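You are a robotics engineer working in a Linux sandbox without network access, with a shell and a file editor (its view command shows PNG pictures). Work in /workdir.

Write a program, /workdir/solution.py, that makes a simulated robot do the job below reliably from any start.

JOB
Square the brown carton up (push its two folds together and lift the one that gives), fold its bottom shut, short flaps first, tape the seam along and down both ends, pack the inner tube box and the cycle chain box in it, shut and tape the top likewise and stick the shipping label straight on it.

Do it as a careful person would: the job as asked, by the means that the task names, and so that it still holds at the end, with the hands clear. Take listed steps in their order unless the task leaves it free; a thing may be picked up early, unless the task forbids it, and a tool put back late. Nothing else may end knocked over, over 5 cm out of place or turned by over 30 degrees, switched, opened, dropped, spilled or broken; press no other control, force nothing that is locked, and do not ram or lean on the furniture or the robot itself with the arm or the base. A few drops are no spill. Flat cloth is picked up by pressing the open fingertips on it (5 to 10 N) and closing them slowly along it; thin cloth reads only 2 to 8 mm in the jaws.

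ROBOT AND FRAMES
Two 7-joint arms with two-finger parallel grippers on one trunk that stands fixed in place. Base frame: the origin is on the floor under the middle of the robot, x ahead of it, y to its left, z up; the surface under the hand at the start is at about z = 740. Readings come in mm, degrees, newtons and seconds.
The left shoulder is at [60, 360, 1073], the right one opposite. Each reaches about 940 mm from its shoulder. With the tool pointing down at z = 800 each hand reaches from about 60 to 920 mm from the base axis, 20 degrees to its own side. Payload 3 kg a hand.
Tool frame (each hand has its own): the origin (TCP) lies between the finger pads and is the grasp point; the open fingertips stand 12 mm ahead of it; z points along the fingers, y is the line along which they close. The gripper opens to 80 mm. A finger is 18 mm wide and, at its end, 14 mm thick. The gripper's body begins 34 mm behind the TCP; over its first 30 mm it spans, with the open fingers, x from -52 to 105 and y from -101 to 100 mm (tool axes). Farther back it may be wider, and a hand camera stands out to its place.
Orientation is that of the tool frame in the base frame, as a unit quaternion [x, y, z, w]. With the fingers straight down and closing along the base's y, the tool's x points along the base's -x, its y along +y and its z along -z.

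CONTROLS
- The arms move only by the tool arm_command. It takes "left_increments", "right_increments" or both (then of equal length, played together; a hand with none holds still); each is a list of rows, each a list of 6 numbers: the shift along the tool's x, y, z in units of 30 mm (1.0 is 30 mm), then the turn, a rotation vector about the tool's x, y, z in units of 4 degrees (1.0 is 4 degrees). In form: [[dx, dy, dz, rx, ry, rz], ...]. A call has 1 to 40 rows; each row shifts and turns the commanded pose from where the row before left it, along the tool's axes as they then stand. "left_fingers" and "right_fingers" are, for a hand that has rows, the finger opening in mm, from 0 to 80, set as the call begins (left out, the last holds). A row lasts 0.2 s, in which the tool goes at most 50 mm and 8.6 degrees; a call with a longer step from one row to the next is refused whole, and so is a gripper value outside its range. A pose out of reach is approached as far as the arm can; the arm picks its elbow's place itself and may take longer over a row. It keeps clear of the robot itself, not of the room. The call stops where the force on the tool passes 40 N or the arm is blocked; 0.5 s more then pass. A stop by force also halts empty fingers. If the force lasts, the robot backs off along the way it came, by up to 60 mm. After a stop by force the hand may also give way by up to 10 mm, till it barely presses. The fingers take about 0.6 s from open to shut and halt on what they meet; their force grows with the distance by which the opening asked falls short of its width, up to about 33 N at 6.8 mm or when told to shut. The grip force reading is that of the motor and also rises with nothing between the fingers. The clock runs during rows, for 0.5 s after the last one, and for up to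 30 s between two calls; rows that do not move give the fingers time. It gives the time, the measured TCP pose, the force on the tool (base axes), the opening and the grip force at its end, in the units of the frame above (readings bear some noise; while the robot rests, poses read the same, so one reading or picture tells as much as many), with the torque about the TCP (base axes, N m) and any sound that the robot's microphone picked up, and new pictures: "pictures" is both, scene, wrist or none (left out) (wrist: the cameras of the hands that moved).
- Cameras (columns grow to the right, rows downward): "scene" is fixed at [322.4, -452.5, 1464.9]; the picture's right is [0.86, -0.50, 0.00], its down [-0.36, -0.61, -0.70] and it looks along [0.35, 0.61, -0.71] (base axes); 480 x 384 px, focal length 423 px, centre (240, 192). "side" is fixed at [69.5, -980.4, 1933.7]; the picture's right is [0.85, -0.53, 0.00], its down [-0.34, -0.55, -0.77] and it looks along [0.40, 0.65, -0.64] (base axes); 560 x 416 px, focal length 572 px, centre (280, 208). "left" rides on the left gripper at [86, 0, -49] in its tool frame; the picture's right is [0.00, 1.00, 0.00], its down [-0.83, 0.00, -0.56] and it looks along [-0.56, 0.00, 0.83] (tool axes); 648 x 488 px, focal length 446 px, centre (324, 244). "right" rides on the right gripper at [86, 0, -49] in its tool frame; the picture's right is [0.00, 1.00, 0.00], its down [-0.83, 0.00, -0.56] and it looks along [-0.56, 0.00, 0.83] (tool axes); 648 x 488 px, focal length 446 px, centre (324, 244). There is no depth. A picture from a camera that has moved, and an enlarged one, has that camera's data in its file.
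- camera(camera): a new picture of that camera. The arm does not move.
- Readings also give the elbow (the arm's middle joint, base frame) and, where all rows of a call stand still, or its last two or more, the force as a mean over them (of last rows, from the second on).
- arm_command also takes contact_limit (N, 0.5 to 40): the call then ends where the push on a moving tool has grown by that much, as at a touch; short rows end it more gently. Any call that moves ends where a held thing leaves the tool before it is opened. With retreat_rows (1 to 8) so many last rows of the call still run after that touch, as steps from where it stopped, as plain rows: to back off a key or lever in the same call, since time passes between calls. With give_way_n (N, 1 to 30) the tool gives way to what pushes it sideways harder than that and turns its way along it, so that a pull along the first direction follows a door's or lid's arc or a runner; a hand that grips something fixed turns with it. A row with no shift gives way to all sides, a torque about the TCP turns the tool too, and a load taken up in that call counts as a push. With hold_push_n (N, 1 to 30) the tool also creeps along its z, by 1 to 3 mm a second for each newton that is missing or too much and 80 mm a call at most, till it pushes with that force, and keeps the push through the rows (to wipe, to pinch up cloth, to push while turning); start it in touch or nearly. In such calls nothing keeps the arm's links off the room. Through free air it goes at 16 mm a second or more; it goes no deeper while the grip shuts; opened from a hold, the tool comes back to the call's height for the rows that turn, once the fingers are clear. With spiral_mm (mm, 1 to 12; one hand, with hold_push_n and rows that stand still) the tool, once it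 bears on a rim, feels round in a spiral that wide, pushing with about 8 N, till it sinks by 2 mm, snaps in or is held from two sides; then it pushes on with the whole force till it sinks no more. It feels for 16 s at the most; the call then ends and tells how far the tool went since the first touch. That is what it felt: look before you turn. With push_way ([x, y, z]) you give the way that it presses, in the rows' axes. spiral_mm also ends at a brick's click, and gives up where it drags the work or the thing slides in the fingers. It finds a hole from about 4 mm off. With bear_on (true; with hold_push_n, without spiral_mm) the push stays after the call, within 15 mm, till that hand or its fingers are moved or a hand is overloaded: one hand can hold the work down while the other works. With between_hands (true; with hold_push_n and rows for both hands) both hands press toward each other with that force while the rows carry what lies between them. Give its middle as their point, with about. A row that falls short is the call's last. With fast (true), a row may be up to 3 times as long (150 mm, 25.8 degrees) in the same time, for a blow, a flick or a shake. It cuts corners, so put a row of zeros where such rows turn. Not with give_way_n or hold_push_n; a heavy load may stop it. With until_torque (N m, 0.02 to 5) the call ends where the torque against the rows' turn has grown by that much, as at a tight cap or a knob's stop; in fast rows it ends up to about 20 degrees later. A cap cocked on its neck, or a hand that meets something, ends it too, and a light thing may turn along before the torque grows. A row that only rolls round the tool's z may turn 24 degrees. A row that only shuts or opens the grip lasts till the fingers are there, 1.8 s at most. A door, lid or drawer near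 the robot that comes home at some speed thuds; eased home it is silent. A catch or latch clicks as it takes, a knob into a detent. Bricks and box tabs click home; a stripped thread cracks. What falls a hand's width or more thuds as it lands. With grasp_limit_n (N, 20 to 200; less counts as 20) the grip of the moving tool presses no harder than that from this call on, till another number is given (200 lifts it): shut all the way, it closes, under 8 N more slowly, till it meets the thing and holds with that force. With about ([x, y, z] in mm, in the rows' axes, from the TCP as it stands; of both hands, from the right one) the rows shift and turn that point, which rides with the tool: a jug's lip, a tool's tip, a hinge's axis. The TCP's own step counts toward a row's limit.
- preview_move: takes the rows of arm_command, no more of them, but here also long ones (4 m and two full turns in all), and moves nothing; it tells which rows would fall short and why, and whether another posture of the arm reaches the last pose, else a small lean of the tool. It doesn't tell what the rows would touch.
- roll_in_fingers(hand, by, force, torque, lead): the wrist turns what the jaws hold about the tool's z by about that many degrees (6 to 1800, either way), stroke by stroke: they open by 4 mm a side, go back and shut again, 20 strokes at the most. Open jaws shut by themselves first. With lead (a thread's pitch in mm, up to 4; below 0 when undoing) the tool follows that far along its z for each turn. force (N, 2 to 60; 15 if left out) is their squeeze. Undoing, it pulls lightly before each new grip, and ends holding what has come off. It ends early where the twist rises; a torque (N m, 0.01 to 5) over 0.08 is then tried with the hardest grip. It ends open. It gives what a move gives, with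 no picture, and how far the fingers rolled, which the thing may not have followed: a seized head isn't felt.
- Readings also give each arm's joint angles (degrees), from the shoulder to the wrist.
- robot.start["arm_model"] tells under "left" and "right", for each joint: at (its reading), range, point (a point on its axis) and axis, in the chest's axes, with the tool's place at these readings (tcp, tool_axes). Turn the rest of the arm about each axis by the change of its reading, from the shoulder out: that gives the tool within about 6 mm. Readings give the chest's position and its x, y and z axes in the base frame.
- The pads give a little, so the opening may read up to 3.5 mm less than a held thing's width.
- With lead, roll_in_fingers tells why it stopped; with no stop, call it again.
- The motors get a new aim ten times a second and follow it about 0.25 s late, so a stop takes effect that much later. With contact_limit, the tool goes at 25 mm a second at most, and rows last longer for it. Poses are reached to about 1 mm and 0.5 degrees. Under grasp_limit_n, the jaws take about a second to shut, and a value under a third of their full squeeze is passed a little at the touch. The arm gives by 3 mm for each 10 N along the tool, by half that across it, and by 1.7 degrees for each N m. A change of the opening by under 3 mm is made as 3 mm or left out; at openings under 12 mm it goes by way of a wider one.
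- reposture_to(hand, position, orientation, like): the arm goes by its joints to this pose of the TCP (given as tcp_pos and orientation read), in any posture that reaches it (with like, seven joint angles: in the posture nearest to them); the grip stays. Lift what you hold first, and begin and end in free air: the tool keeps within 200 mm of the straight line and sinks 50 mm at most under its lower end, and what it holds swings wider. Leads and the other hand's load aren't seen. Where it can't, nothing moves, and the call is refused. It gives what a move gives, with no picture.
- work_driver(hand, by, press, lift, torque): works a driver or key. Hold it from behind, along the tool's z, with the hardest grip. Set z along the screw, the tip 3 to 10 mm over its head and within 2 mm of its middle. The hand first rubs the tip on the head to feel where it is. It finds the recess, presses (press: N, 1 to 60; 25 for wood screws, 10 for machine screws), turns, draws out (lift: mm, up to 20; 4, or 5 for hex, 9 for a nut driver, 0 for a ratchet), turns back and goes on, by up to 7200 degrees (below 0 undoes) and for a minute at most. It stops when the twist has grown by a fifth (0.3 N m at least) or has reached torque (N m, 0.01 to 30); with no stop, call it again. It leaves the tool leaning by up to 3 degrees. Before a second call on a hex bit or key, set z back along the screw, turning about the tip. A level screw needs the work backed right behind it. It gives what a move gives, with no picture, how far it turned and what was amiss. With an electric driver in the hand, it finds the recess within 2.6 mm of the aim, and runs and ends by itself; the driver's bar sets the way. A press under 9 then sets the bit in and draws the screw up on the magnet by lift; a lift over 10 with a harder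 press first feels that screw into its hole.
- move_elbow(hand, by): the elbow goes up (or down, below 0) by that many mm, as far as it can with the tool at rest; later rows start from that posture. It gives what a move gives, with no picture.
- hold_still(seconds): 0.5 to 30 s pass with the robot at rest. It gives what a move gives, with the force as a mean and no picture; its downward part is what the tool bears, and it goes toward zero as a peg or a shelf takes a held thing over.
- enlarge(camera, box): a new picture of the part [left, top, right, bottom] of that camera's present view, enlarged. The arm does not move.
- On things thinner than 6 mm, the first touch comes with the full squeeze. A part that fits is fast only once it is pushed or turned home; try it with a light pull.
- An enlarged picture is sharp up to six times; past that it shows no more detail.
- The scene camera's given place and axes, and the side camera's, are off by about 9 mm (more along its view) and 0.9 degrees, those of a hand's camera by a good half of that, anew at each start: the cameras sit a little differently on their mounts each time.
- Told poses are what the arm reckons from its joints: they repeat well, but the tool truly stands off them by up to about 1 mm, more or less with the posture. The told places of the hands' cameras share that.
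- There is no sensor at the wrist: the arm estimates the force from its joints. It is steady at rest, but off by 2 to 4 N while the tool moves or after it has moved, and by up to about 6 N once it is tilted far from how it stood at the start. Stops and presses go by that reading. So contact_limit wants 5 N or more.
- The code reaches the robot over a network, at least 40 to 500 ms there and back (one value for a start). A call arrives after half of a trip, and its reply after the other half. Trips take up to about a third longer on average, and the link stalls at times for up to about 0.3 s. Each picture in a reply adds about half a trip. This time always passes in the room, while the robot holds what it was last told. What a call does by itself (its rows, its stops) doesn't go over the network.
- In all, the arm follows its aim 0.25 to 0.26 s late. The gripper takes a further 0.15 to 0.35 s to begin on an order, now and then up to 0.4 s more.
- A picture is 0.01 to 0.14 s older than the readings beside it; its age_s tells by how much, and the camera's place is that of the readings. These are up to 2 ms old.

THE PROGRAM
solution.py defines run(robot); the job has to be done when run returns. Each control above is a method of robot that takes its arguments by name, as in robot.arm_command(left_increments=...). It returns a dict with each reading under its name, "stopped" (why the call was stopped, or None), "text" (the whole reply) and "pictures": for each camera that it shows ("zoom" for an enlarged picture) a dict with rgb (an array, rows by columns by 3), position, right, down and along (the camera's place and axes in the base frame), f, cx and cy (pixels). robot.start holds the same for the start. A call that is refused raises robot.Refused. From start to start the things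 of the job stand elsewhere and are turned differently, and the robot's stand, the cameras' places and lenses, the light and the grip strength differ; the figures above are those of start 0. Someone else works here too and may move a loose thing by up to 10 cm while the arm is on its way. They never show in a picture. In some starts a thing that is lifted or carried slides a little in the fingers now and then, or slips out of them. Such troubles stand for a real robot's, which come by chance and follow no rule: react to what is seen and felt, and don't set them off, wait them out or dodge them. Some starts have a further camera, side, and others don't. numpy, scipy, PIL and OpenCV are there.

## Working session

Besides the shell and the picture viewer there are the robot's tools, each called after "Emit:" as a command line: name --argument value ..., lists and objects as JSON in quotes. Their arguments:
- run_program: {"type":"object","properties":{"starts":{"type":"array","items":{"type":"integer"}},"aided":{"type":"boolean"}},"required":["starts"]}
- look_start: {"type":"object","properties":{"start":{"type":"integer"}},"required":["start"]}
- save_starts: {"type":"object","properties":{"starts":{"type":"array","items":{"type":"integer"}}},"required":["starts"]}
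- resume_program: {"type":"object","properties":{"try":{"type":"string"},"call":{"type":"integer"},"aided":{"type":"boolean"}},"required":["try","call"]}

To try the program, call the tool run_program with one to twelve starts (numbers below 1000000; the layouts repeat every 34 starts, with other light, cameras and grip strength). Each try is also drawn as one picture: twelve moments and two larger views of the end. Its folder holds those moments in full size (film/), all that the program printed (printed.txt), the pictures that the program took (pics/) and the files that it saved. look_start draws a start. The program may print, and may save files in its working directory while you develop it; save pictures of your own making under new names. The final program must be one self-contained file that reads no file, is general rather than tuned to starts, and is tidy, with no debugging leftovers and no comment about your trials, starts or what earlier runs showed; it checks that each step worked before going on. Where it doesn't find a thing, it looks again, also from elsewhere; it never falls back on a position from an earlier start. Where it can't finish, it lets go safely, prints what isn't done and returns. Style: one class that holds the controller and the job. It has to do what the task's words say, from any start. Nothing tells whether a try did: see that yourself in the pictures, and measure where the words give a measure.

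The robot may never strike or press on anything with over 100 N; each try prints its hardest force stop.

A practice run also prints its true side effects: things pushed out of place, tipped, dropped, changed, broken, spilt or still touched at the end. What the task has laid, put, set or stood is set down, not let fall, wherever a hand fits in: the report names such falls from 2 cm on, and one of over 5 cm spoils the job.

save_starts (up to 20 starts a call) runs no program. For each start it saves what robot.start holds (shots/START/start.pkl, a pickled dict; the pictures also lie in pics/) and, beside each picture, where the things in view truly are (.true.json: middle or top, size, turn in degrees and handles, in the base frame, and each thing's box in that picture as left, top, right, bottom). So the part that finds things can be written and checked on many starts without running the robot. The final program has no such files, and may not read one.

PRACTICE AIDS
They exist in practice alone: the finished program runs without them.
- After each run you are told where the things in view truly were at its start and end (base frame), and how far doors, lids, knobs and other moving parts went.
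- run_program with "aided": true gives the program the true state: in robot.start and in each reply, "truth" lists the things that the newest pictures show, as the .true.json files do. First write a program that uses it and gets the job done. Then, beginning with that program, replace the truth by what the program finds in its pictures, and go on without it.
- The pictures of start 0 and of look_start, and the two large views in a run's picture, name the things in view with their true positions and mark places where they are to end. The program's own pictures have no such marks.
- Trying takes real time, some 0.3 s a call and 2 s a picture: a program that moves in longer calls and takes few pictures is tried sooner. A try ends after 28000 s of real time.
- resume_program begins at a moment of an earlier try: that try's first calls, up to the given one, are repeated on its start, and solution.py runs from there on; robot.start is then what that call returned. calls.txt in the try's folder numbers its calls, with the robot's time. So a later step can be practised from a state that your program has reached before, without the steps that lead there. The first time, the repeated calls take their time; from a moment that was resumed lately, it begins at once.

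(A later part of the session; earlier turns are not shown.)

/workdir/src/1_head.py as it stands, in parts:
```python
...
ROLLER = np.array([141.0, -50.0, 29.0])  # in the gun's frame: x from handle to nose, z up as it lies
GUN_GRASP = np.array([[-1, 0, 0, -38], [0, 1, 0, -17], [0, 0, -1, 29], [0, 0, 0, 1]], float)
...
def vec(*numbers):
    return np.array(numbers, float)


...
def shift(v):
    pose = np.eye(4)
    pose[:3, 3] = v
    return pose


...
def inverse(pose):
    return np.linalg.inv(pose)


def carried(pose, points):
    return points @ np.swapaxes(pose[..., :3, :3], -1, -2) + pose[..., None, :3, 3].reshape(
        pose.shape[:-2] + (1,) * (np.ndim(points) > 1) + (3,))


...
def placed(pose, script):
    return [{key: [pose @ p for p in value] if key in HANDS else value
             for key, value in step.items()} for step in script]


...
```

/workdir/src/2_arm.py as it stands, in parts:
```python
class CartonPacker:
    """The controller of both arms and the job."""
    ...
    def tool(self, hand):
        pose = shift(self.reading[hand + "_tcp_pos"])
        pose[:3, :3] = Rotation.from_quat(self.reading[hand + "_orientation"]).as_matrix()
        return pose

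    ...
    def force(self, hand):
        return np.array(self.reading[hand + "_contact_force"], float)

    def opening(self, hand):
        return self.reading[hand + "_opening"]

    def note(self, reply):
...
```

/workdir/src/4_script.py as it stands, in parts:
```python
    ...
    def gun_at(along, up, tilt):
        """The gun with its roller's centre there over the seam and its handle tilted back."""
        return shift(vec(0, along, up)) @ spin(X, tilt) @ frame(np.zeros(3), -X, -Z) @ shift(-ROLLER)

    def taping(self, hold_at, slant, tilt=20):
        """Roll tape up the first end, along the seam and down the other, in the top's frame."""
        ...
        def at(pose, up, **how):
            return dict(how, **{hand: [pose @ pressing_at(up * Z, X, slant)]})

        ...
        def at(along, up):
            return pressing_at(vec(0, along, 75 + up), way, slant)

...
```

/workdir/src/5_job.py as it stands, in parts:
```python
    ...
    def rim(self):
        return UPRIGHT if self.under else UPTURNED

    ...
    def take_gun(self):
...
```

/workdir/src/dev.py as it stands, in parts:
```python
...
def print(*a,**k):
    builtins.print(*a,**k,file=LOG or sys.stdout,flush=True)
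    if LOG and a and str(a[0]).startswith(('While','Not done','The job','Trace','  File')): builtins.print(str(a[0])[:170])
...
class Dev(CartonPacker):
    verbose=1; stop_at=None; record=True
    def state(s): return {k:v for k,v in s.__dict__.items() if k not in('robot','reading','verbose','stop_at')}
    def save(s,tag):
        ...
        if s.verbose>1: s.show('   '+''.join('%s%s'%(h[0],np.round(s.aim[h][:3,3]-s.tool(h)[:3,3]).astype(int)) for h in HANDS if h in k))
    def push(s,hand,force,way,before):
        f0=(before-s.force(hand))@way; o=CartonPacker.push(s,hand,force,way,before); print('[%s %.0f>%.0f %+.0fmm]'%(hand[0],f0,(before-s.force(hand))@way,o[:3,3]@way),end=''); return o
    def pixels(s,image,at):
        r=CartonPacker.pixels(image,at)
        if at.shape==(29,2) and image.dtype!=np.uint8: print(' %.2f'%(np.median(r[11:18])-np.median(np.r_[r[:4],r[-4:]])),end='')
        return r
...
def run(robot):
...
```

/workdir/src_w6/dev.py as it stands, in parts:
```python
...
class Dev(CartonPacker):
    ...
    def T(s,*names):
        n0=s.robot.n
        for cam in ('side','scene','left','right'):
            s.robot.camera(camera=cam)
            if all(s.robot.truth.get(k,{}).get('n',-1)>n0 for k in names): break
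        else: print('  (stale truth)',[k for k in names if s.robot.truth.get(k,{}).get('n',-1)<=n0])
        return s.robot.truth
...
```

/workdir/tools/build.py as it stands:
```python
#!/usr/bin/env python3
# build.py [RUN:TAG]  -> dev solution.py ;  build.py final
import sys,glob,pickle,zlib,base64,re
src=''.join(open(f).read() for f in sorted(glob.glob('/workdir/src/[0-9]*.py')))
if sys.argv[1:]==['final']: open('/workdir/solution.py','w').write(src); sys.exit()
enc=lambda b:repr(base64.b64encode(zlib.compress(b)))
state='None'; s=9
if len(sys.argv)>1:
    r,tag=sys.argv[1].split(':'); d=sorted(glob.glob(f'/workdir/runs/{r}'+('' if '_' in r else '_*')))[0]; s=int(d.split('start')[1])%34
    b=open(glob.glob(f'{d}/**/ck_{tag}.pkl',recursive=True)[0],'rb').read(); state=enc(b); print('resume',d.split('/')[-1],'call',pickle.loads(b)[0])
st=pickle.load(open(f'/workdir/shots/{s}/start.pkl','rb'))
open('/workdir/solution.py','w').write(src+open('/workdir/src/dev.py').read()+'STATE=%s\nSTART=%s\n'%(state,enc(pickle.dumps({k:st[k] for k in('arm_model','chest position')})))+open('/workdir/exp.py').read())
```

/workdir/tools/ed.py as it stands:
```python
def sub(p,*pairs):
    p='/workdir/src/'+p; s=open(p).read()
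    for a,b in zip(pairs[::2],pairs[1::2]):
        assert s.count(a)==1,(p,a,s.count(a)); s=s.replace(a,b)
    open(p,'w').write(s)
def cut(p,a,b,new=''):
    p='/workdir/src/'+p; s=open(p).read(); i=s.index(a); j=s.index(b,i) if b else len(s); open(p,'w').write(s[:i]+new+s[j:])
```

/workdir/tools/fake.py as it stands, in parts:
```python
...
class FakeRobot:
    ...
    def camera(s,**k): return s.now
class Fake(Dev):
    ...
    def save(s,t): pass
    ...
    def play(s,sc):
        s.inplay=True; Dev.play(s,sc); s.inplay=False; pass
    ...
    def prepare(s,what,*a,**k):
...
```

View /workdir/v/a.png

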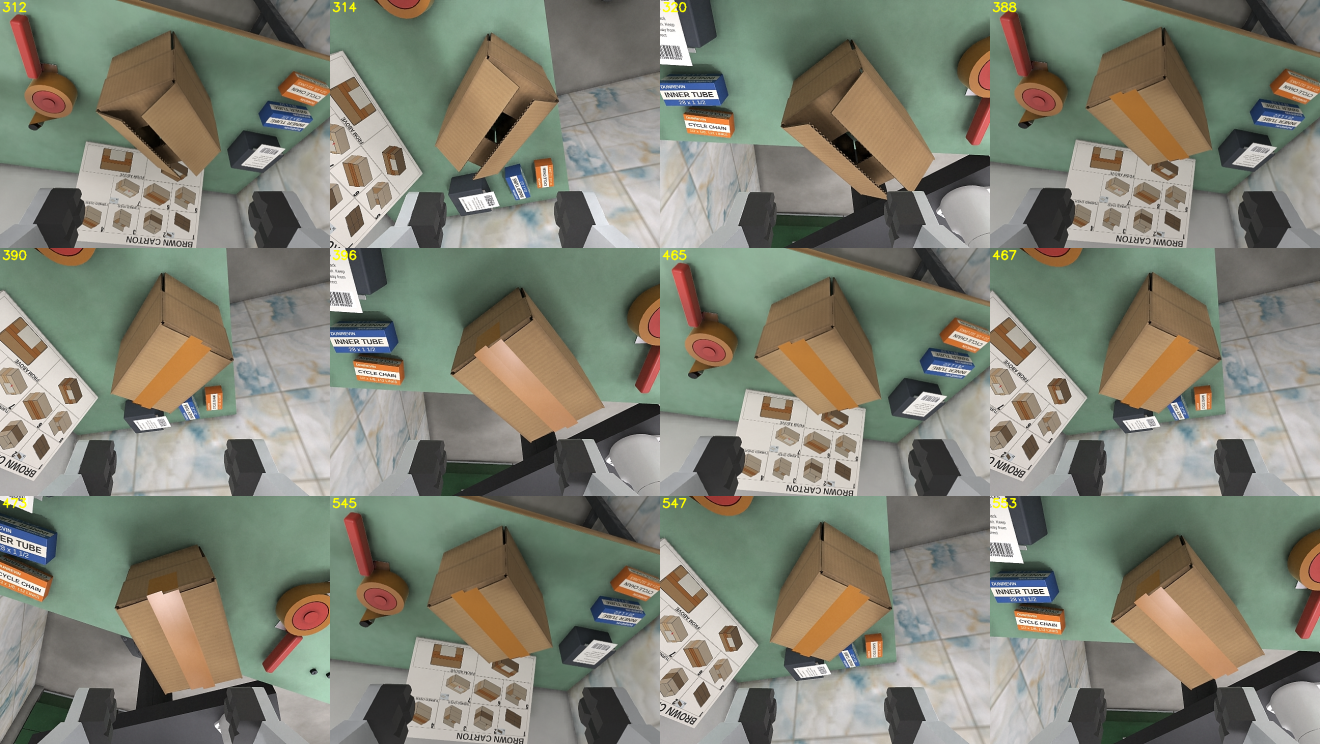

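```bash
cd /workdir && grep "^==" runs/069_start14/log.txt | head -8; python3 - <<'E'
import sys; sys.path.insert(0,'tools')
from ed import *
sub('dev.py','''    def push(s,hand,force''','''    def note(s,reply):
        for l in reply['text'].splitlines():
            if l.startswith('heard'): print('(%s)'%' '.join('%s%d'%(w,l.count(w)) for w in ('rip','snap','thud','click','crack') if w in l) if s.verbose<3 else l,end='')
        return CartonPacker.note(s,reply)
    def push(s,hand,force''',"if at.shape==(29,2) and image.dtype!=np.uint8:","if at.shape==(29,2) and image.dtype!=np.uint8 and np.median(image[::20,::20])<0.45 and image.min()<0:")
E
cat > exp.py <<'E'
def main(b):
    b.stop_at='inspect'
    take=b.take_gun; mv=b.move
    def move(**k):
        mv(**k)
        if b.verbose>1 and 'right' in k:
            top=b.at['carton']@shift((b.rim()+6)*Z); r=carried(inverse(top)@b.tool('right')@inverse(GUN_GRASP),ROLLER)
            print('        roller',r,'Fc',top[:3,:3].T@b.force('right'),'T',b.reading['right_ft_torque'])
            if abs(r[1])<140 and r[2]<30:
                c=b.robot.start0; p=carried(top,r)-c['position']; u=c['f']*vec(p@c['right'],p@c['down'])/(p@c['along'])+vec(c['cx'],c['cy'])
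                b.robot.camera(camera='right')
    def tg():
        take(); b.verbose=2
        b.robot.start0=b.robot.camera(camera='scene')['pictures']['scene']
    b.take_gun=tg; b.move=move
    b.run()
E
ls runs/069_start14/ck_*
```

```text
== squaring the carton #33 t53 cpu17
== squaring the carton #49 t108 cpu40
== standing the carton up, bottom uppermost #68 t166 cpu51
== folding the bottom's short flaps #91 t222 cpu62
== folding the bottom's long flaps #108 t261 cpu63
== taping the bottom #144 t345 cpu65
== taping the bottom #164 t383 cpu70
== inspecting the bottom's tape #234 t519 cpu72
runs/069_start14/ck_108.pkl
runs/069_start14/ck_144.pkl
runs/069_start14/ck_164.pkl
runs/069_start14/ck_234.pkl
runs/069_start14/ck_247.pkl
runs/069_start14/ck_314.pkl
runs/069_start14/ck_327.pkl
runs/069_start14/ck_33.pkl
runs/069_start14/ck_390.pkl
runs/069_start14/ck_405.pkl
runs/069_start14/ck_467.pkl
runs/069_start14/ck_480.pkl
runs/069_start14/ck_49.pkl
runs/069_start14/ck_547.pkl
runs/069_start14/ck_562.pkl
runs/069_start14/ck_68.pkl
runs/069_start14/ck_91.pkl
```

```bash
cd /workdir && python3 tools/build.py 069_start14:164
```

```text
resume 069_start14 call 164
```

Emit:
resume_program --try "069_start14" --call 164

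```text
start 14: the program ran to its end; ended at 383 s after 1 calls; force stops 0; side effects: none; picture: runs/070_start14/film.png
truly, at the start (base frame, mm): inner tube box middle [840.0, -84.0, 764.0], turned -131.0 degrees; brown carton inside top [708.0, -246.0, 818.0], turned -125.0 degrees; cycle chain box middle [769.0, -27.0, 756.0], turned -140.0 degrees; shipping label middle [932.0, -176.0, 815.0], turned -135.0 degrees; brown carton back bottom flap middle [586.0, -344.0, 751.0], turned to 0.0 degrees (shut 90.0, open 0.0); brown carton right bottom flap middle [570.0, -375.0, 744.0], turned to -0.0 degrees (shut 90.0, open 0.0); red tape gun middle [437.0, -555.0, 769.0], turned -40.0 degrees; brown carton back wall middle [655.0, -392.0, 751.0], turned to 178.0 degrees (shut 90.0, open 0.0); brown carton right wall middle [635.0, -421.0, 744.0], turned to 2.0 degrees (shut 90.0, open 0.0); brown carton front bottom flap middle [672.0, -221.0, 742.0], turned to 0.0 degrees (shut 90.0, open 0.0); brown carton left bottom flap middle [695.0, -194.0, 748.0], turned to 0.0 degrees (shut 90.0, open 0.0)
truly, at the end (base frame, mm): brown carton middle [581.0, -389.0, 861.0], turned -1.0 degrees; inner tube box middle [840.0, -84.0, 764.0], turned -131.0 degrees; brown carton inside top [583.0, -312.0, 901.0], turned -1.0 degrees; cycle chain box middle [769.0, -27.0, 756.0], turned -140.0 degrees; shipping label middle [932.0, -176.0, 815.0], turned -135.0 degrees; brown carton front bottom flap middle [581.0, -359.0, 930.0], turned to 52.4 degrees (shut 90.0, open 0.0); brown carton back bottom flap middle [590.0, -266.0, 930.0], turned to 53.1 degrees (shut 90.0, open 0.0); brown carton left bottom flap middle [512.0, -312.0, 904.0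], turned to 88.8 degrees (shut 90.0, open 0.0); brown carton right bottom flap middle [660.0, -313.0, 904.0], turned to 88.8 degrees (shut 90.0, open 0.0); brown carton back wall middle [591.0, -236.0, 861.0], turned to 92.6 degrees (shut 90.0, open 0.0); brown carton left wall middle [474.0, -309.0, 861.0], turned to 87.4 degrees (shut 90.0, open 0.0); brown carton right wall middle [698.0, -315.0, 861.0], turned to 87.4 degrees (shut 90.0, open 0.0); brown carton back top flap middle [591.0, -237.0, 778.0], turned to 1.6 degrees (shut 90.0, open 0.0); brown carton left top flap middle [474.0, -309.0, 782.0], turned to -0.0 degrees (shut 90.0, open 0.0)
truly, parts that move: brown carton back bottom flap turns from 90 (shut) to 0 (open) degrees: 0 at the start, -2 to 90.3 on the way, 53.1 at the end; brown carton right bottom flap turns from 90 (shut) to 0 (open) degrees: -0 at the start, -0 to 115.7 on the way, 88.8 at the end; brown carton back wall turns from 90 (shut) to 0 (open) degrees: 178 at the start, 45 to 178 on the way, 92.6 at the end; brown carton right wall turns from 90 (shut) to 0 (open) degrees: 2 at the start, 2 to 135 on the way, 87.4 at the end; brown carton front bottom flap turns from 90 (shut) to 0 (open) degrees: 0 at the start, -1.2 to 90.3 on the way, 52.4 at the end; brown carton left bottom flap turns from 90 (shut) to 0 (open) degrees: 0 at the start, 0 to 115.5 on the way, 88.8 at the end; brown carton left wall turns from 90 (shut) to 0 (open) degrees: 2 at the start, 2 to 135 on the way, 87.4 at the end; brown carton right top flap turns from 90 (shut) to 0 (open) degrees: -0 at the start, -0 to -0 on the way, 0 at the end
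```

```bash
cd /workdir && cat runs/070_start14/log.txt
```

```text
    while self.next_step():
          ~~~~~~~~~~~~~~^^
  File "solution.py", line 1864, in next_step
    s.told=s.robot.n; s.save(s.robot.n); print('== %s #%d t%.0f cpu%.0f'%(r[0],s.robot.n,s.reading['clock'],time.process_time()))
                      ~~~~~~^^^^^^^^^^^
  File "solution.py", line 1787, in save
    pickle.dump((s.robot.n,s.state(),s.robot.truth),open('ck_%s.pkl'%tag,'wb'))
    ~~~~~~~~~~~^^^^^^^^^^^^^^^^^^^^^^^^^^^^^^^^^^^^^^^^^^^^^^^^^^^^^^^^^^^^^^^^
AttributeError: Can't get local object 'main.<locals>.tg'

 #164 L [ 456  -92 1168] F[-1  0 -1] o44 R [ 667 -458 1223] F[-1 -1  0] o44
taken
```

```bash
cd /workdir && sed -i "s/for k,v in s.__dict__.items() if k not in('robot','reading','verbose','stop_at')}/for k,v in s.__dict__.items() if k not in('robot','reading','verbose','stop_at') and not callable(v)}/" src/dev.py && sed -i '/start0/d' exp.py && python3 tools/build.py 069_start14:164
```

```text
resume 069_start14 call 164
```

Emit:
resume_program --try "069_start14" --call 164

```text
start 14: the program ran to its end; ended at 523 s after 92 calls; force stops 0; side effects: none; picture: runs/071_start14/film.png
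truly, at the start (base frame, mm): inner tube box middle [840.0, -84.0, 764.0], turned -131.0 degrees; brown carton inside top [708.0, -246.0, 818.0], turned -125.0 degrees; cycle chain box middle [769.0, -27.0, 756.0], turned -140.0 degrees; shipping label middle [932.0, -176.0, 815.0], turned -135.0 degrees; brown carton back bottom flap middle [586.0, -344.0, 751.0], turned to 0.0 degrees (shut 90.0, open 0.0); brown carton right bottom flap middle [570.0, -375.0, 744.0], turned to -0.0 degrees (shut 90.0, open 0.0); red tape gun middle [437.0, -555.0, 769.0], turned -40.0 degrees; brown carton back wall middle [655.0, -392.0, 751.0], turned to 178.0 degrees (shut 90.0, open 0.0); brown carton right wall middle [635.0, -421.0, 744.0], turned to 2.0 degrees (shut 90.0, open 0.0); brown carton front bottom flap middle [672.0, -221.0, 742.0], turned to 0.0 degrees (shut 90.0, open 0.0); brown carton left bottom flap middle [695.0, -194.0, 748.0], turned to 0.0 degrees (shut 90.0, open 0.0)
truly, at the end (base frame, mm): brown carton middle [578.0, -395.0, 861.0], turned -1.0 degrees; inner tube box middle [840.0, -84.0, 764.0], turned -131.0 degrees; brown carton inside top [579.0, -319.0, 901.0], turned -1.0 degrees; cycle chain box middle [769.0, -27.0, 756.0], turned -140.0 degrees; shipping label middle [932.0, -176.0, 815.0], turned -135.0 degrees; brown carton front bottom flap middle [578.0, -365.0, 930.0], turned to 52.8 degrees (shut 90.0, open 0.0); brown carton left bottom flap middle [508.0, -318.0, 904.0], turned to 88.7 degrees (shut 90.0, open 0.0); brown carton back bottom flap middle [586.0, -272.0, 930.0], turned to 53.0 degrees (shut 90.0, open 0.0); brown carton left wall middle [470.0, -316.0, 861.0], turned to 87.6 degrees (shut 90.0, open 0.0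); brown carton back wall middle [587.0, -242.0, 861.0], turned to 92.4 degrees (shut 90.0, open 0.0); brown carton right bottom flap middle [656.0, -319.0, 904.0], turned to 88.7 degrees (shut 90.0, open 0.0); red tape gun middle [439.0, -555.0, 769.0], turned -40.0 degrees; brown carton left top flap middle [470.0, -316.0, 782.0], turned to -0.0 degrees (shut 90.0, open 0.0); brown carton front top flap middle [578.0, -394.0, 778.0], turned to 1.6 degrees (shut 90.0, open 0.0); brown carton right wall middle [694.0, -321.0, 861.0], turned to 87.6 degrees (shut 90.0, open 0.0); brown carton back top flap middle [587.0, -241.0, 778.0], turned to -1.3 degrees (shut 90.0, open 0.0)
truly, parts that move: brown carton back bottom flap turns from 90 (shut) to 0 (open) degrees: 0 at the start, 0 to 90.3 on the way, 53 at the end; brown carton right bottom flap turns from 90 (shut) to 0 (open) degrees: -0 at the start, -0 to 90 on the way, 88.7 at the end; brown carton back wall turns from 90 (shut) to 0 (open) degrees: 178 at the start, 92.4 to 178 on the way, 92.4 at the end; brown carton right wall turns from 90 (shut) to 0 (open) degrees: 2 at the start, 2 to 87.6 on the way, 87.6 at the end; brown carton front bottom flap turns from 90 (shut) to 0 (open) degrees: 0 at the start, 0 to 90.1 on the way, 52.8 at the end; brown carton left bottom flap turns from 90 (shut) to 0 (open) degrees: 0 at the start, 0 to 90 on the way, 88.7 at the end; brown carton left wall turns from 90 (shut) to 0 (open) degrees: 87.4 at the start, 87.4 to 87.6 on the way, 87.6 at the end; brown carton back top flap turns from 90 (shut) to 0 (open) degrees: 1.6 at the start, -2 to 2.3 on the way, -1.3 at the end
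```

```bash
cd /workdir && cut -c1-200 runs/071_start14/log.txt | grep -v "^   r\[0 0 0\]" | head -64; ls runs/071_start14/pics | tr '\n' ' '
```

```text
== taping the bottom #164 t383 cpu0
<tape  [ 3.8 -0.3] -0.2>  take the tape gun: 0/1 score 18 #182 {107/129}  tape the seam: 7/9 score 10 #194 {254/276}   l[ 1  0 -1]r[0 0 0] #197 L [ 511 -310  987] F[1 0 0] o70 R [ 816 -317 1170] F[-4 
        roller [   0.  -164.6   90.2] Fc [-2.   4.1 -1. ] T [-0.77, 0.12, -0.26]
   l[  1   1 -11] #198 L [ 511 -311  924] F[ 0 -1 16] o69 R [ 816 -317 1170] F[-4 -3 -2] o22
   l[  1   1 -13] #199 L [ 511 -311  923] F[ 0  0 18] o69 R [ 816 -317 1170] F[-4 -3 -2] o22
[l 16>18 +2mm]   r[ 0 -1  0] #200 L [ 511 -311  923] F[ 0  0 18] o69 R [ 801 -316 1038] F[-6 -2  1] o22
        roller [   0.6 -149.6  -41.4] Fc [-1.6  5.5  1.2] T [-0.96, 0.06, -0.28]
   r[ 0  0 -1] #201 L [ 511 -311  923] F[ 0  0 18] o69 R [ 771 -316 1038] F[ 1 -1  1] o22
        roller [   1.  -123.1  -42.5] Fc [-0.6 -1.   0.7] T [-0.84, -0.47, -0.36]
[r 6>6 +0mm]   r[ 0  0 -1] #203 L [ 511 -311  923] F[ 0 -1 18] o69 R [ 770 -316 1072] F[-2 -3 -2] o22
        roller [   0.5 -121.6   -8.2] Fc [-2.9  1.7 -1.7] T [-0.52, -0.39, -0.38]
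        roller [   0.3 -103.2   24.4] Fc [-1.3  4.2 -2.4] T [-0.59, 0.06, -0.1]
   r[ 0 -1  0] #207 L [ 511 -311  923] F[ 0 -1 18] o69 R [ 755 -314 1089] F[-4 -3  1] o22
        roller [   1.2 -103.2    9.9] Fc [-3.5  4.2  0.7] T [-1.04, 0.1, -0.2]
   r[ 0 -1  0] #209 L [ 511 -311  923] F[ 0 -1 18] o69 R [ 754 -315 1086] F[-5 -2  1] o22
        roller [   0.8 -103.     7.2] Fc [-2.4  4.9  0.8] T [-0.98, 0.08, -0.26]
   r[ 1 -1  0] #211 L [ 511 -311  923] F[ 0 -1 18] o69 R [ 754 -314 1083] F[-3  0  2] o22
        roller [   1.1 -102.6    4.1] Fc [-0.6  3.2  2.1] T [-0.98, 0.06, -0.15]
   r[ 0  0 -1] #213 L [ 511 -311  923] F[ 0 -1 18] o69 R [ 754 -316 1084] F[-5 -2  2] o22
        roller [   0.4 -102.9    4.3] Fc [-1.9  5.1  2. ] T [-0.76, 0.07, -0.35]
[r 3>4 +7mm]   r[ 0  0 -1] #215 L [ 511 -311  923] F[ 2 -1 18] o69 R [ 720 -314 1083] F[-4  0  2] o22
        roller [  0.8 -68.1   4.2] Fc [-0.   4.3  2.3] T [-0.68, 0.26, -0.38]
   l[ 0  1 -1] #217 L [ 575  -81 1109] F[-1  0  0] o70 R [ 721 -314 1084] F[-6 -4  6] o22
   r[ 0  0 -2] #219 L [ 576  -81 1109] F[-1  0 -2] o70 R [ 384 -306 1064] F[-1 -3  5] o22
        roller [ 2.8 97.9  6.9] Fc [-2.7  1.   4.6] T [-0.18, -0.56, 0.15]
   l[-2 -2 -3] #221 L [ 574 -248  941] F[4 3 3] o70 R [ 383 -307 1064] F[-10  -7  10] o22
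   l[ -4  -2 -12] #222 L [ 575 -248  924] F[ 3  6 18] o69 R [ 382 -307 1065] F[-11  -6   9] o22
   l[ -4  -2 -16] #223 L [ 575 -248  924] F[ 2  6 22] o69 R [ 382 -307 1065] F[-11  -6   9] o22
   l[ -4  -1 -18] #224 L [ 575 -249  924] F[ 1  7 26] o69 R [ 382 -307 1065] F[-11  -6  10] o22
[l 14>23 +6mm]   r[ 1 -1 -1] #225 L [ 575 -250  924] F[ 2  3 27] o69 R [ 331 -304 1030] F[-5 -2  1] o22
        roller [  0.9 136.3 -16. ] Fc [-2.6  4.8  1.3] T [-1.02, 0.22, -0.26]
   r[ 2  0 -1] #227 L [ 575 -250  924] F[ 3  2 26] o69 R [ 349 -306 1030] F[-8 -3 -1] o22
        roller [  1.2 119.3 -17.1] Fc [-3.1  7.6 -0.7] T [-0.8, 0.54, -0.21]
   r[ 2 -1 -1] #229 L [ 575 -250  924] F[ 3  1 26] o69 R [ 350 -305 1029] F[-8 -1  0] o22
        roller [  1.8 118.5 -17.6] Fc [-1.3  8.2  0.2] T [-0.9, 0.62, -0.21]
   r[ 2  0 -1] #231 L [ 575 -250  924] F[ 2  2 26] o69 R [ 352 -305 1029] F[-8 -4  0] o22
        roller [  1.7 116.6 -17.7] Fc [-3.7  8.1 -0.3] T [-0.79, 0.58, -0.15]
   r[ 2 -1 -1] #233 L [ 575 -250  924] F[ 2  2 26] o69 R [ 352 -305 1030] F[-9 -2  0] o22
        roller [  2.1 115.8 -17.3] Fc [-2.5  9.1 -0.2] T [-0.81, 0.62, -0.2]
[r 3>4 +4mm]   r[ 1 -1 -1] #235 L [ 575 -250  924] F[ 2  2 26] o69 R [ 353 -305  994] F[-8  0  1] o22
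        roller [  1.8 114.9 -52.6] Fc [0.2 8.1 1.3] T [-0.96, 0.46, -0.15]
   r[ 3 -1 -2] #237 L [ 575 -250  924] F[ 3  2 26] o69 R [ 396 -306 1024] F[-12  -1   6] o24
        roller [  2.4 117.6 -51.6] Fc [-1.5 11.7  6.5] T [-0.77, 0.55, -0.12]
   l[0 1 0]r[0 0 0] #239 L [ 574 -140 1041] F[ 0 -1 -2] o70 R [ 365 -306 1158] F[-4 -1 -2] o22
        roller [ -0.  146.8  83.2] Fc [-1.   4.1 -1.9] T [-0.63, 0.2, -0.29]
  put the tape gun back: 0/1 score 18 #241    r[ 0  0 -1] #242 L [ 574 -140 1041] F[ 0 -1 -1] o70 R [ 400 -546  790] F[-2 -3 -4] o22
        roller [-376.5   62.4 -118.2] Fc [-3.2  2.1 -4.4] T [0.05, -0.27, 0.17]
   r[ 0  0 -3] #244 L [ 574 -140 1041] F[ 0 -1 -1] o70 R [ 400 -546  772] F[-2 -3  6] o22
        roller [-376.2   62.1 -136.3] Fc [-2.6  1.8  5.5] T [0.08, -0.33, 0.19]
    #246 L [ 574 -140 1041] F[ 0 -1 -1] o70 R [ 400 -546  772] F[-2 -1  0] o50
   r[ 0 -1  0] #247 L [ 574 -140 1041] F[ 0 -1 -1] o70 R [ 399 -545  889] F[-1 -1 -3] o50
        roller [-375.8   62.7  -19.8] Fc [-1.3  0.8 -2.6] T [0.15, -0.18, 0.12]
{120/130}
    C q0.86 standing (584,-317|88.2) sh 88 [55 53 90 89] #256
== inspecting the bottom's tape #256 t523 cpu4
196_right.json 196_right.png 205_right.json 205_right.png 208_right.json 208_right.png 217_right.json 217_right.png 230_left.json 230_left.png 236_right.json 236_right.png 238_right.json 238_right.png 240_right.json 240_right.png 243_right.json 243_right.png 245_right.json 245_right.png 247_right.json 247_right.png 249_right.json 249_right.png 251_right.json 251_right.png 256_right.json 256_right.png 262_right.json 262_right.png 264_right.json 264_right.png 266_right.json 266_right.png 268_right.json 268_right.png 270_right.json 270_right.png 272_right.json 272_right.png 274_right.json 274_right.png 280_right.json 280_right.png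 282_right.json 282_right.png 285_right.json 285_right.png 287_right.json 287_right.png 291_left.json 291_left.png 293_right.json 293_right.png 
```

```bash
cd /workdir && cat > exp.py <<'E'
def main(b):
    np.set_printoptions(precision=2)
    b.take_gun(); top=b.at['carton']@shift((b.rim()+6)*Z); tilt=10
    sc=placed(top,b.taping(70,25,tilt)); b.prepare('tape',[sc],0,('carton',)); b.play(sc[:3]); b.save('wall')
    def go(a,u,t,step=4):
        b.move(step=step,turn=4,right=[top@b.gun_at(a,u,t)@GUN_GRASP]); T=b.tool('right')
        r=carried(inverse(top)@T@inverse(GUN_GRASP),ROLLER)
        print('%d %d %d'%(a,u,t),'at',np.round(r[1:],1),'F',np.round((top[:3,:3].T@b.force('right'))[1:],1),'Tz %.2f'%(T[:3,2]@b.reading['right_ft_torque']),'o',b.opening('right'),b.reading['right_finger_force'])
    for a in (-140,-132,-124,-120,-116,-112,-108,-104): go(a,-42,tilt)
    for u in (-30,-18,-8): go(-104,u,tilt)
    go(-127,0,tilt); go(-125,22,tilt); go(-104,26,10)
    for u in (18,12,8,4,0,-3): go(-104,u,10)
    go(-70,-3,10); b.play(sc[8:9])
    for a,t in ((-20,-10),(40,-30),(100,-45)): go(a,-1,t,7)
    b.play(sc[10:12]); go(108,20,-47); go(138,18,-52); go(138,-14,-52)
    for a in (130,122,118,114,110,106,102): go(a,-14,-52)
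    for u in (-26,-38,-49): go(102,u,-52)
    for t in (-46,-40,-35): go(102,-49,t)
    go(150,-49,-35); go(150,90,-35); b.robot.camera(camera='left'); b.robot.camera(camera='scene')
E
python3 tools/build.py 069_start14:164
```

```text
resume 069_start14 call 164
```

Emit:
resume_program --try "069_start14" --call 164

```text
start 14: the program ran to its end; ended at 531 s after 74 calls; force stops 0; side effects: spares carton back bottom is still touched; spares gun is still touched; picture: runs/072_start14/film.png
truly, at the start (base frame, mm): inner tube box middle [840.0, -84.0, 764.0], turned -131.0 degrees; brown carton inside top [708.0, -246.0, 818.0], turned -125.0 degrees; cycle chain box middle [769.0, -27.0, 756.0], turned -140.0 degrees; shipping label middle [932.0, -176.0, 815.0], turned -135.0 degrees; brown carton back bottom flap middle [586.0, -344.0, 751.0], turned to 0.0 degrees (shut 90.0, open 0.0); brown carton right bottom flap middle [570.0, -375.0, 744.0], turned to -0.0 degrees (shut 90.0, open 0.0); red tape gun middle [437.0, -555.0, 769.0], turned -40.0 degrees; brown carton back wall middle [655.0, -392.0, 751.0], turned to 178.0 degrees (shut 90.0, open 0.0); brown carton right wall middle [635.0, -421.0, 744.0], turned to 2.0 degrees (shut 90.0, open 0.0); brown carton front bottom flap middle [672.0, -221.0, 742.0], turned to 0.0 degrees (shut 90.0, open 0.0); brown carton left bottom flap middle [695.0, -194.0, 748.0], turned to 0.0 degrees (shut 90.0, open 0.0)
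truly, at the end (base frame, mm): brown carton middle [581.0, -389.0, 861.0], turned -1.0 degrees; inner tube box middle [840.0, -84.0, 764.0], turned -131.0 degrees; brown carton inside top [583.0, -313.0, 901.0], turned -1.0 degrees; cycle chain box middle [769.0, -27.0, 756.0], turned -140.0 degrees; shipping label middle [932.0, -176.0, 815.0], turned -135.0 degrees; brown carton back bottom flap middle [590.0, -274.0, 907.0], turned to 90.3 degrees (shut 90.0, open 0.0); red tape gun middle [389.0, -304.0, 1149.0], turned 5.0 degrees; brown carton back wall middle [591.0, -236.0, 861.0], turned to 92.6 degrees (shut 90.0, open 0.0); brown carton left bottom flap middle [512.0, -312.0, 903.0], turned to 90.0 degrees (shut 90.0, open 0.0); brown carton front bottom flap middle [582.0, -351.0, 907.0], turned to 90.2 degrees (shut 90.0, open 0.0); brown carton right bottom flap middle [660.0, -313.0, 903.0], turned to 90.0 degrees (shut 90.0, open 0.0); brown carton left wall middle [474.0, -310.0, 861.0], turned to 87.4 degrees (shut 90.0, open 0.0); brown carton left top flap middle [474.0, -310.0, 782.0], turned to -0.0 degrees (shut 90.0, open 0.0); brown carton front top flap middle [581.0, -388.0, 778.0], turned to 1.8 degrees (shut 90.0, open 0.0); brown carton right top flap middle [698.0, -316.0, 782.0], turned to 0.0 degrees (shut 90.0, open 0.0); label feeder middle [950.0, -194.0, 777.0], turned -135.0 degrees
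truly, parts that move: brown carton back bottom flap turns from 90 (shut) to 0 (open) degrees: 0 at the start, 0 to 90.3 on the way, 90.3 at the end; brown carton right bottom flap turns from 90 (shut) to 0 (open) degrees: -0 at the start, -0 to 90 on the way, 90 at the end; brown carton back wall turns from 90 (shut) to 0 (open) degrees: 178 at the start, 92.6 to 178 on the way, 92.6 at the end; brown carton right wall turns from 90 (shut) to 0 (open) degrees: 2 at the start, 2 to 87.4 on the way, 87.4 at the end; brown carton front bottom flap turns from 90 (shut) to 0 (open) degrees: 0 at the start, 0 to 90.3 on the way, 90.2 at the end; brown carton left bottom flap turns from 90 (shut) to 0 (open) degrees: 0 at the start, 0 to 90 on the way, 90 at the end; brown carton left wall turns from 90 (shut) to 0 (open) degrees: 87.4 at the start, 87.4 to 87.4 on the way, 87.4 at the end; brown carton back top flap turns from 90 (shut) to 0 (open) degrees: 1.6 at the start, 0.9 to 2.8 on the way, 1.3 at the end
```

```bash
cd /workdir && cut -c1-200 runs/072_start14/log.txt
```

```text
<tape  [2.86 0.88] -0.1>  take the tape gun: 0/1 score 18 #176 {106/129}  tape: 0/1 score 11 #188 [l 18>18 +0mm]-140 -42 10 at [-137.8  -41.1] F [3.9 0. ] Tz 0.02 o 22.1 22.7
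-132 -42 10 at [-130.   -41.3] F [3.  0.7] Tz 0.02 o 22.1 22.9
-124 -42 10 at [-125.  -42.] F [ 2.5 -1.6] Tz -0.46 o 22.1 22.7
(rip1)-120 -42 10 at [-122.4  -42.4] F [-0.7  0.2] Tz -0.67 o 22.2 23.2
-116 -42 10 at [-118.6  -41.7] F [ 0.1 -1.2] Tz -0.69 o 22.5 23.2
-112 -42 10 at [-115.9  -42. ] F [-1.6  0.2] Tz -0.69 o 22.8 23.3
-108 -42 10 at [-111.3  -42.5] F [-1.6  0.4] Tz -0.69 o 23.2 23.3
-104 -42 10 at [-106.9  -42.2] F [ 0.1 -0.1] Tz -0.70 o 23.8 23.0
(rip1)-104 -30 10 at [-106.7  -30.5] F [ 0.8 -1.1] Tz -0.66 o 23.8 22.9
-104 -18 10 at [-106.5  -18.1] F [ 0.8 -2.9] Tz -0.51 o 23.8 23.2
(rip1)-104 -8 10 at [-106.    -8.9] F [ 1.4 -2.4] Tz -0.54 o 23.8 23.4
-127 0 10 at [-125.6    0.8] F [5.2 0.9] Tz -0.03 o 22.1 23.2
-125 22 10 at [-123.    22.9] F [ 4.8 -1.6] Tz 0.06 o 22.1 22.8
-104 26 10 at [-102.1   26.4] F [2.4 0.6] Tz 0.06 o 22.1 22.8
-104 18 10 at [-101.4   19.3] F [3.8 1.4] Tz 0.08 o 22.1 23.0
-104 12 10 at [-102.1   12.3] F [ 4.1 -0.8] Tz -0.01 o 22.1 23.2
(rip1)-104 8 10 at [-100.    12.4] F [3.4 7.3] Tz 0.31 o 22.1 23.0
-104 4 10 at [-100.    10.9] F [ 3.4 12.3] Tz 0.53 o 22.2 22.4
-104 0 10 at [-99.5   5.9] F [ 4.9 12. ] Tz 0.58 o 23.2 23.3
(rip1)-104 -3 10 at [-98.7   2.9] F [1.9 9.6] Tz 0.57 o 23.8 22.8
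(rip1)-70 -3 10 at [-64.7   2.6] F [2.1 9.1] Tz 0.71 o 23.8 22.9
(rip2)-20 -1 -10 at [-18.    5.1] F [ 2.2 17.9] Tz 0.32 o 26.1 23.0
(rip2)40 -1 -30 at [38.3  2.9] F [2.9 6. ] Tz -0.34 o 22.1 22.5
(rip2)100 -1 -45 at [98.7  3.2] F [2.6 7.6] Tz -0.52 o 22.1 23.3
[l 20>20 +0mm]108 20 -47 at [109.9  20.9] F [ 3.7 -2.9] Tz 0.13 o 22.1 23.2
138 18 -52 at [140.1  19.7] F [2.7 0.5] Tz 0.14 o 22.1 22.8
138 -14 -52 at [139.8 -13.2] F [ 3.7 -0.2] Tz 0.18 o 22.1 23.0
130 -14 -52 at [131.9 -12.7] F [ 6.1 -1.1] Tz 0.16 o 22.1 23.2
122 -14 -52 at [123.1 -13.1] F [ 5.7 -0.4] Tz 0.20 o 22.1 23.2
118 -14 -52 at [119.5 -13. ] F [ 4.  -0.2] Tz 0.18 o 22.1 22.5
114 -14 -52 at [117.4 -14.4] F [7.9 1.3] Tz 0.58 o 22.2 23.3
110 -14 -52 at [113.9 -14.3] F [ 9.8 -1.5] Tz 0.46 o 22.5 22.7
106 -14 -52 at [110.1 -15.2] F [9.4 0.4] Tz 0.55 o 22.9 22.9
102 -14 -52 at [106.4 -15.2] F [9.5 0.6] Tz 0.62 o 23.4 22.8
102 -26 -52 at [105.9 -27.2] F [6.9 1.1] Tz 0.56 o 23.4 22.5
102 -38 -52 at [105.5 -38.2] F [7.8 1.6] Tz 0.59 o 23.6 22.7
102 -49 -52 at [105.3 -50.5] F [7.  1.3] Tz 0.58 o 23.6 23.1
(snap1)102 -49 -46 at [105.  -49.6] F [ 7.2 -0.3] Tz 0.41 o 23.7 23.1
102 -49 -40 at [105.2 -49.4] F [ 7.3 -2.3] Tz 0.39 o 24.0 23.1
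102 -49 -35 at [106.5 -49. ] F [12.8  4.4] Tz 0.51 o 24.1 23.3
150 -49 -35 at [150.6 -48.6] F [ 3.3 -0.7] Tz 0.15 o 24.1 22.6
150 90 -35 at [150.9  92.5] F [2.6 0.2] Tz 0.21 o 24.1 23.4
```

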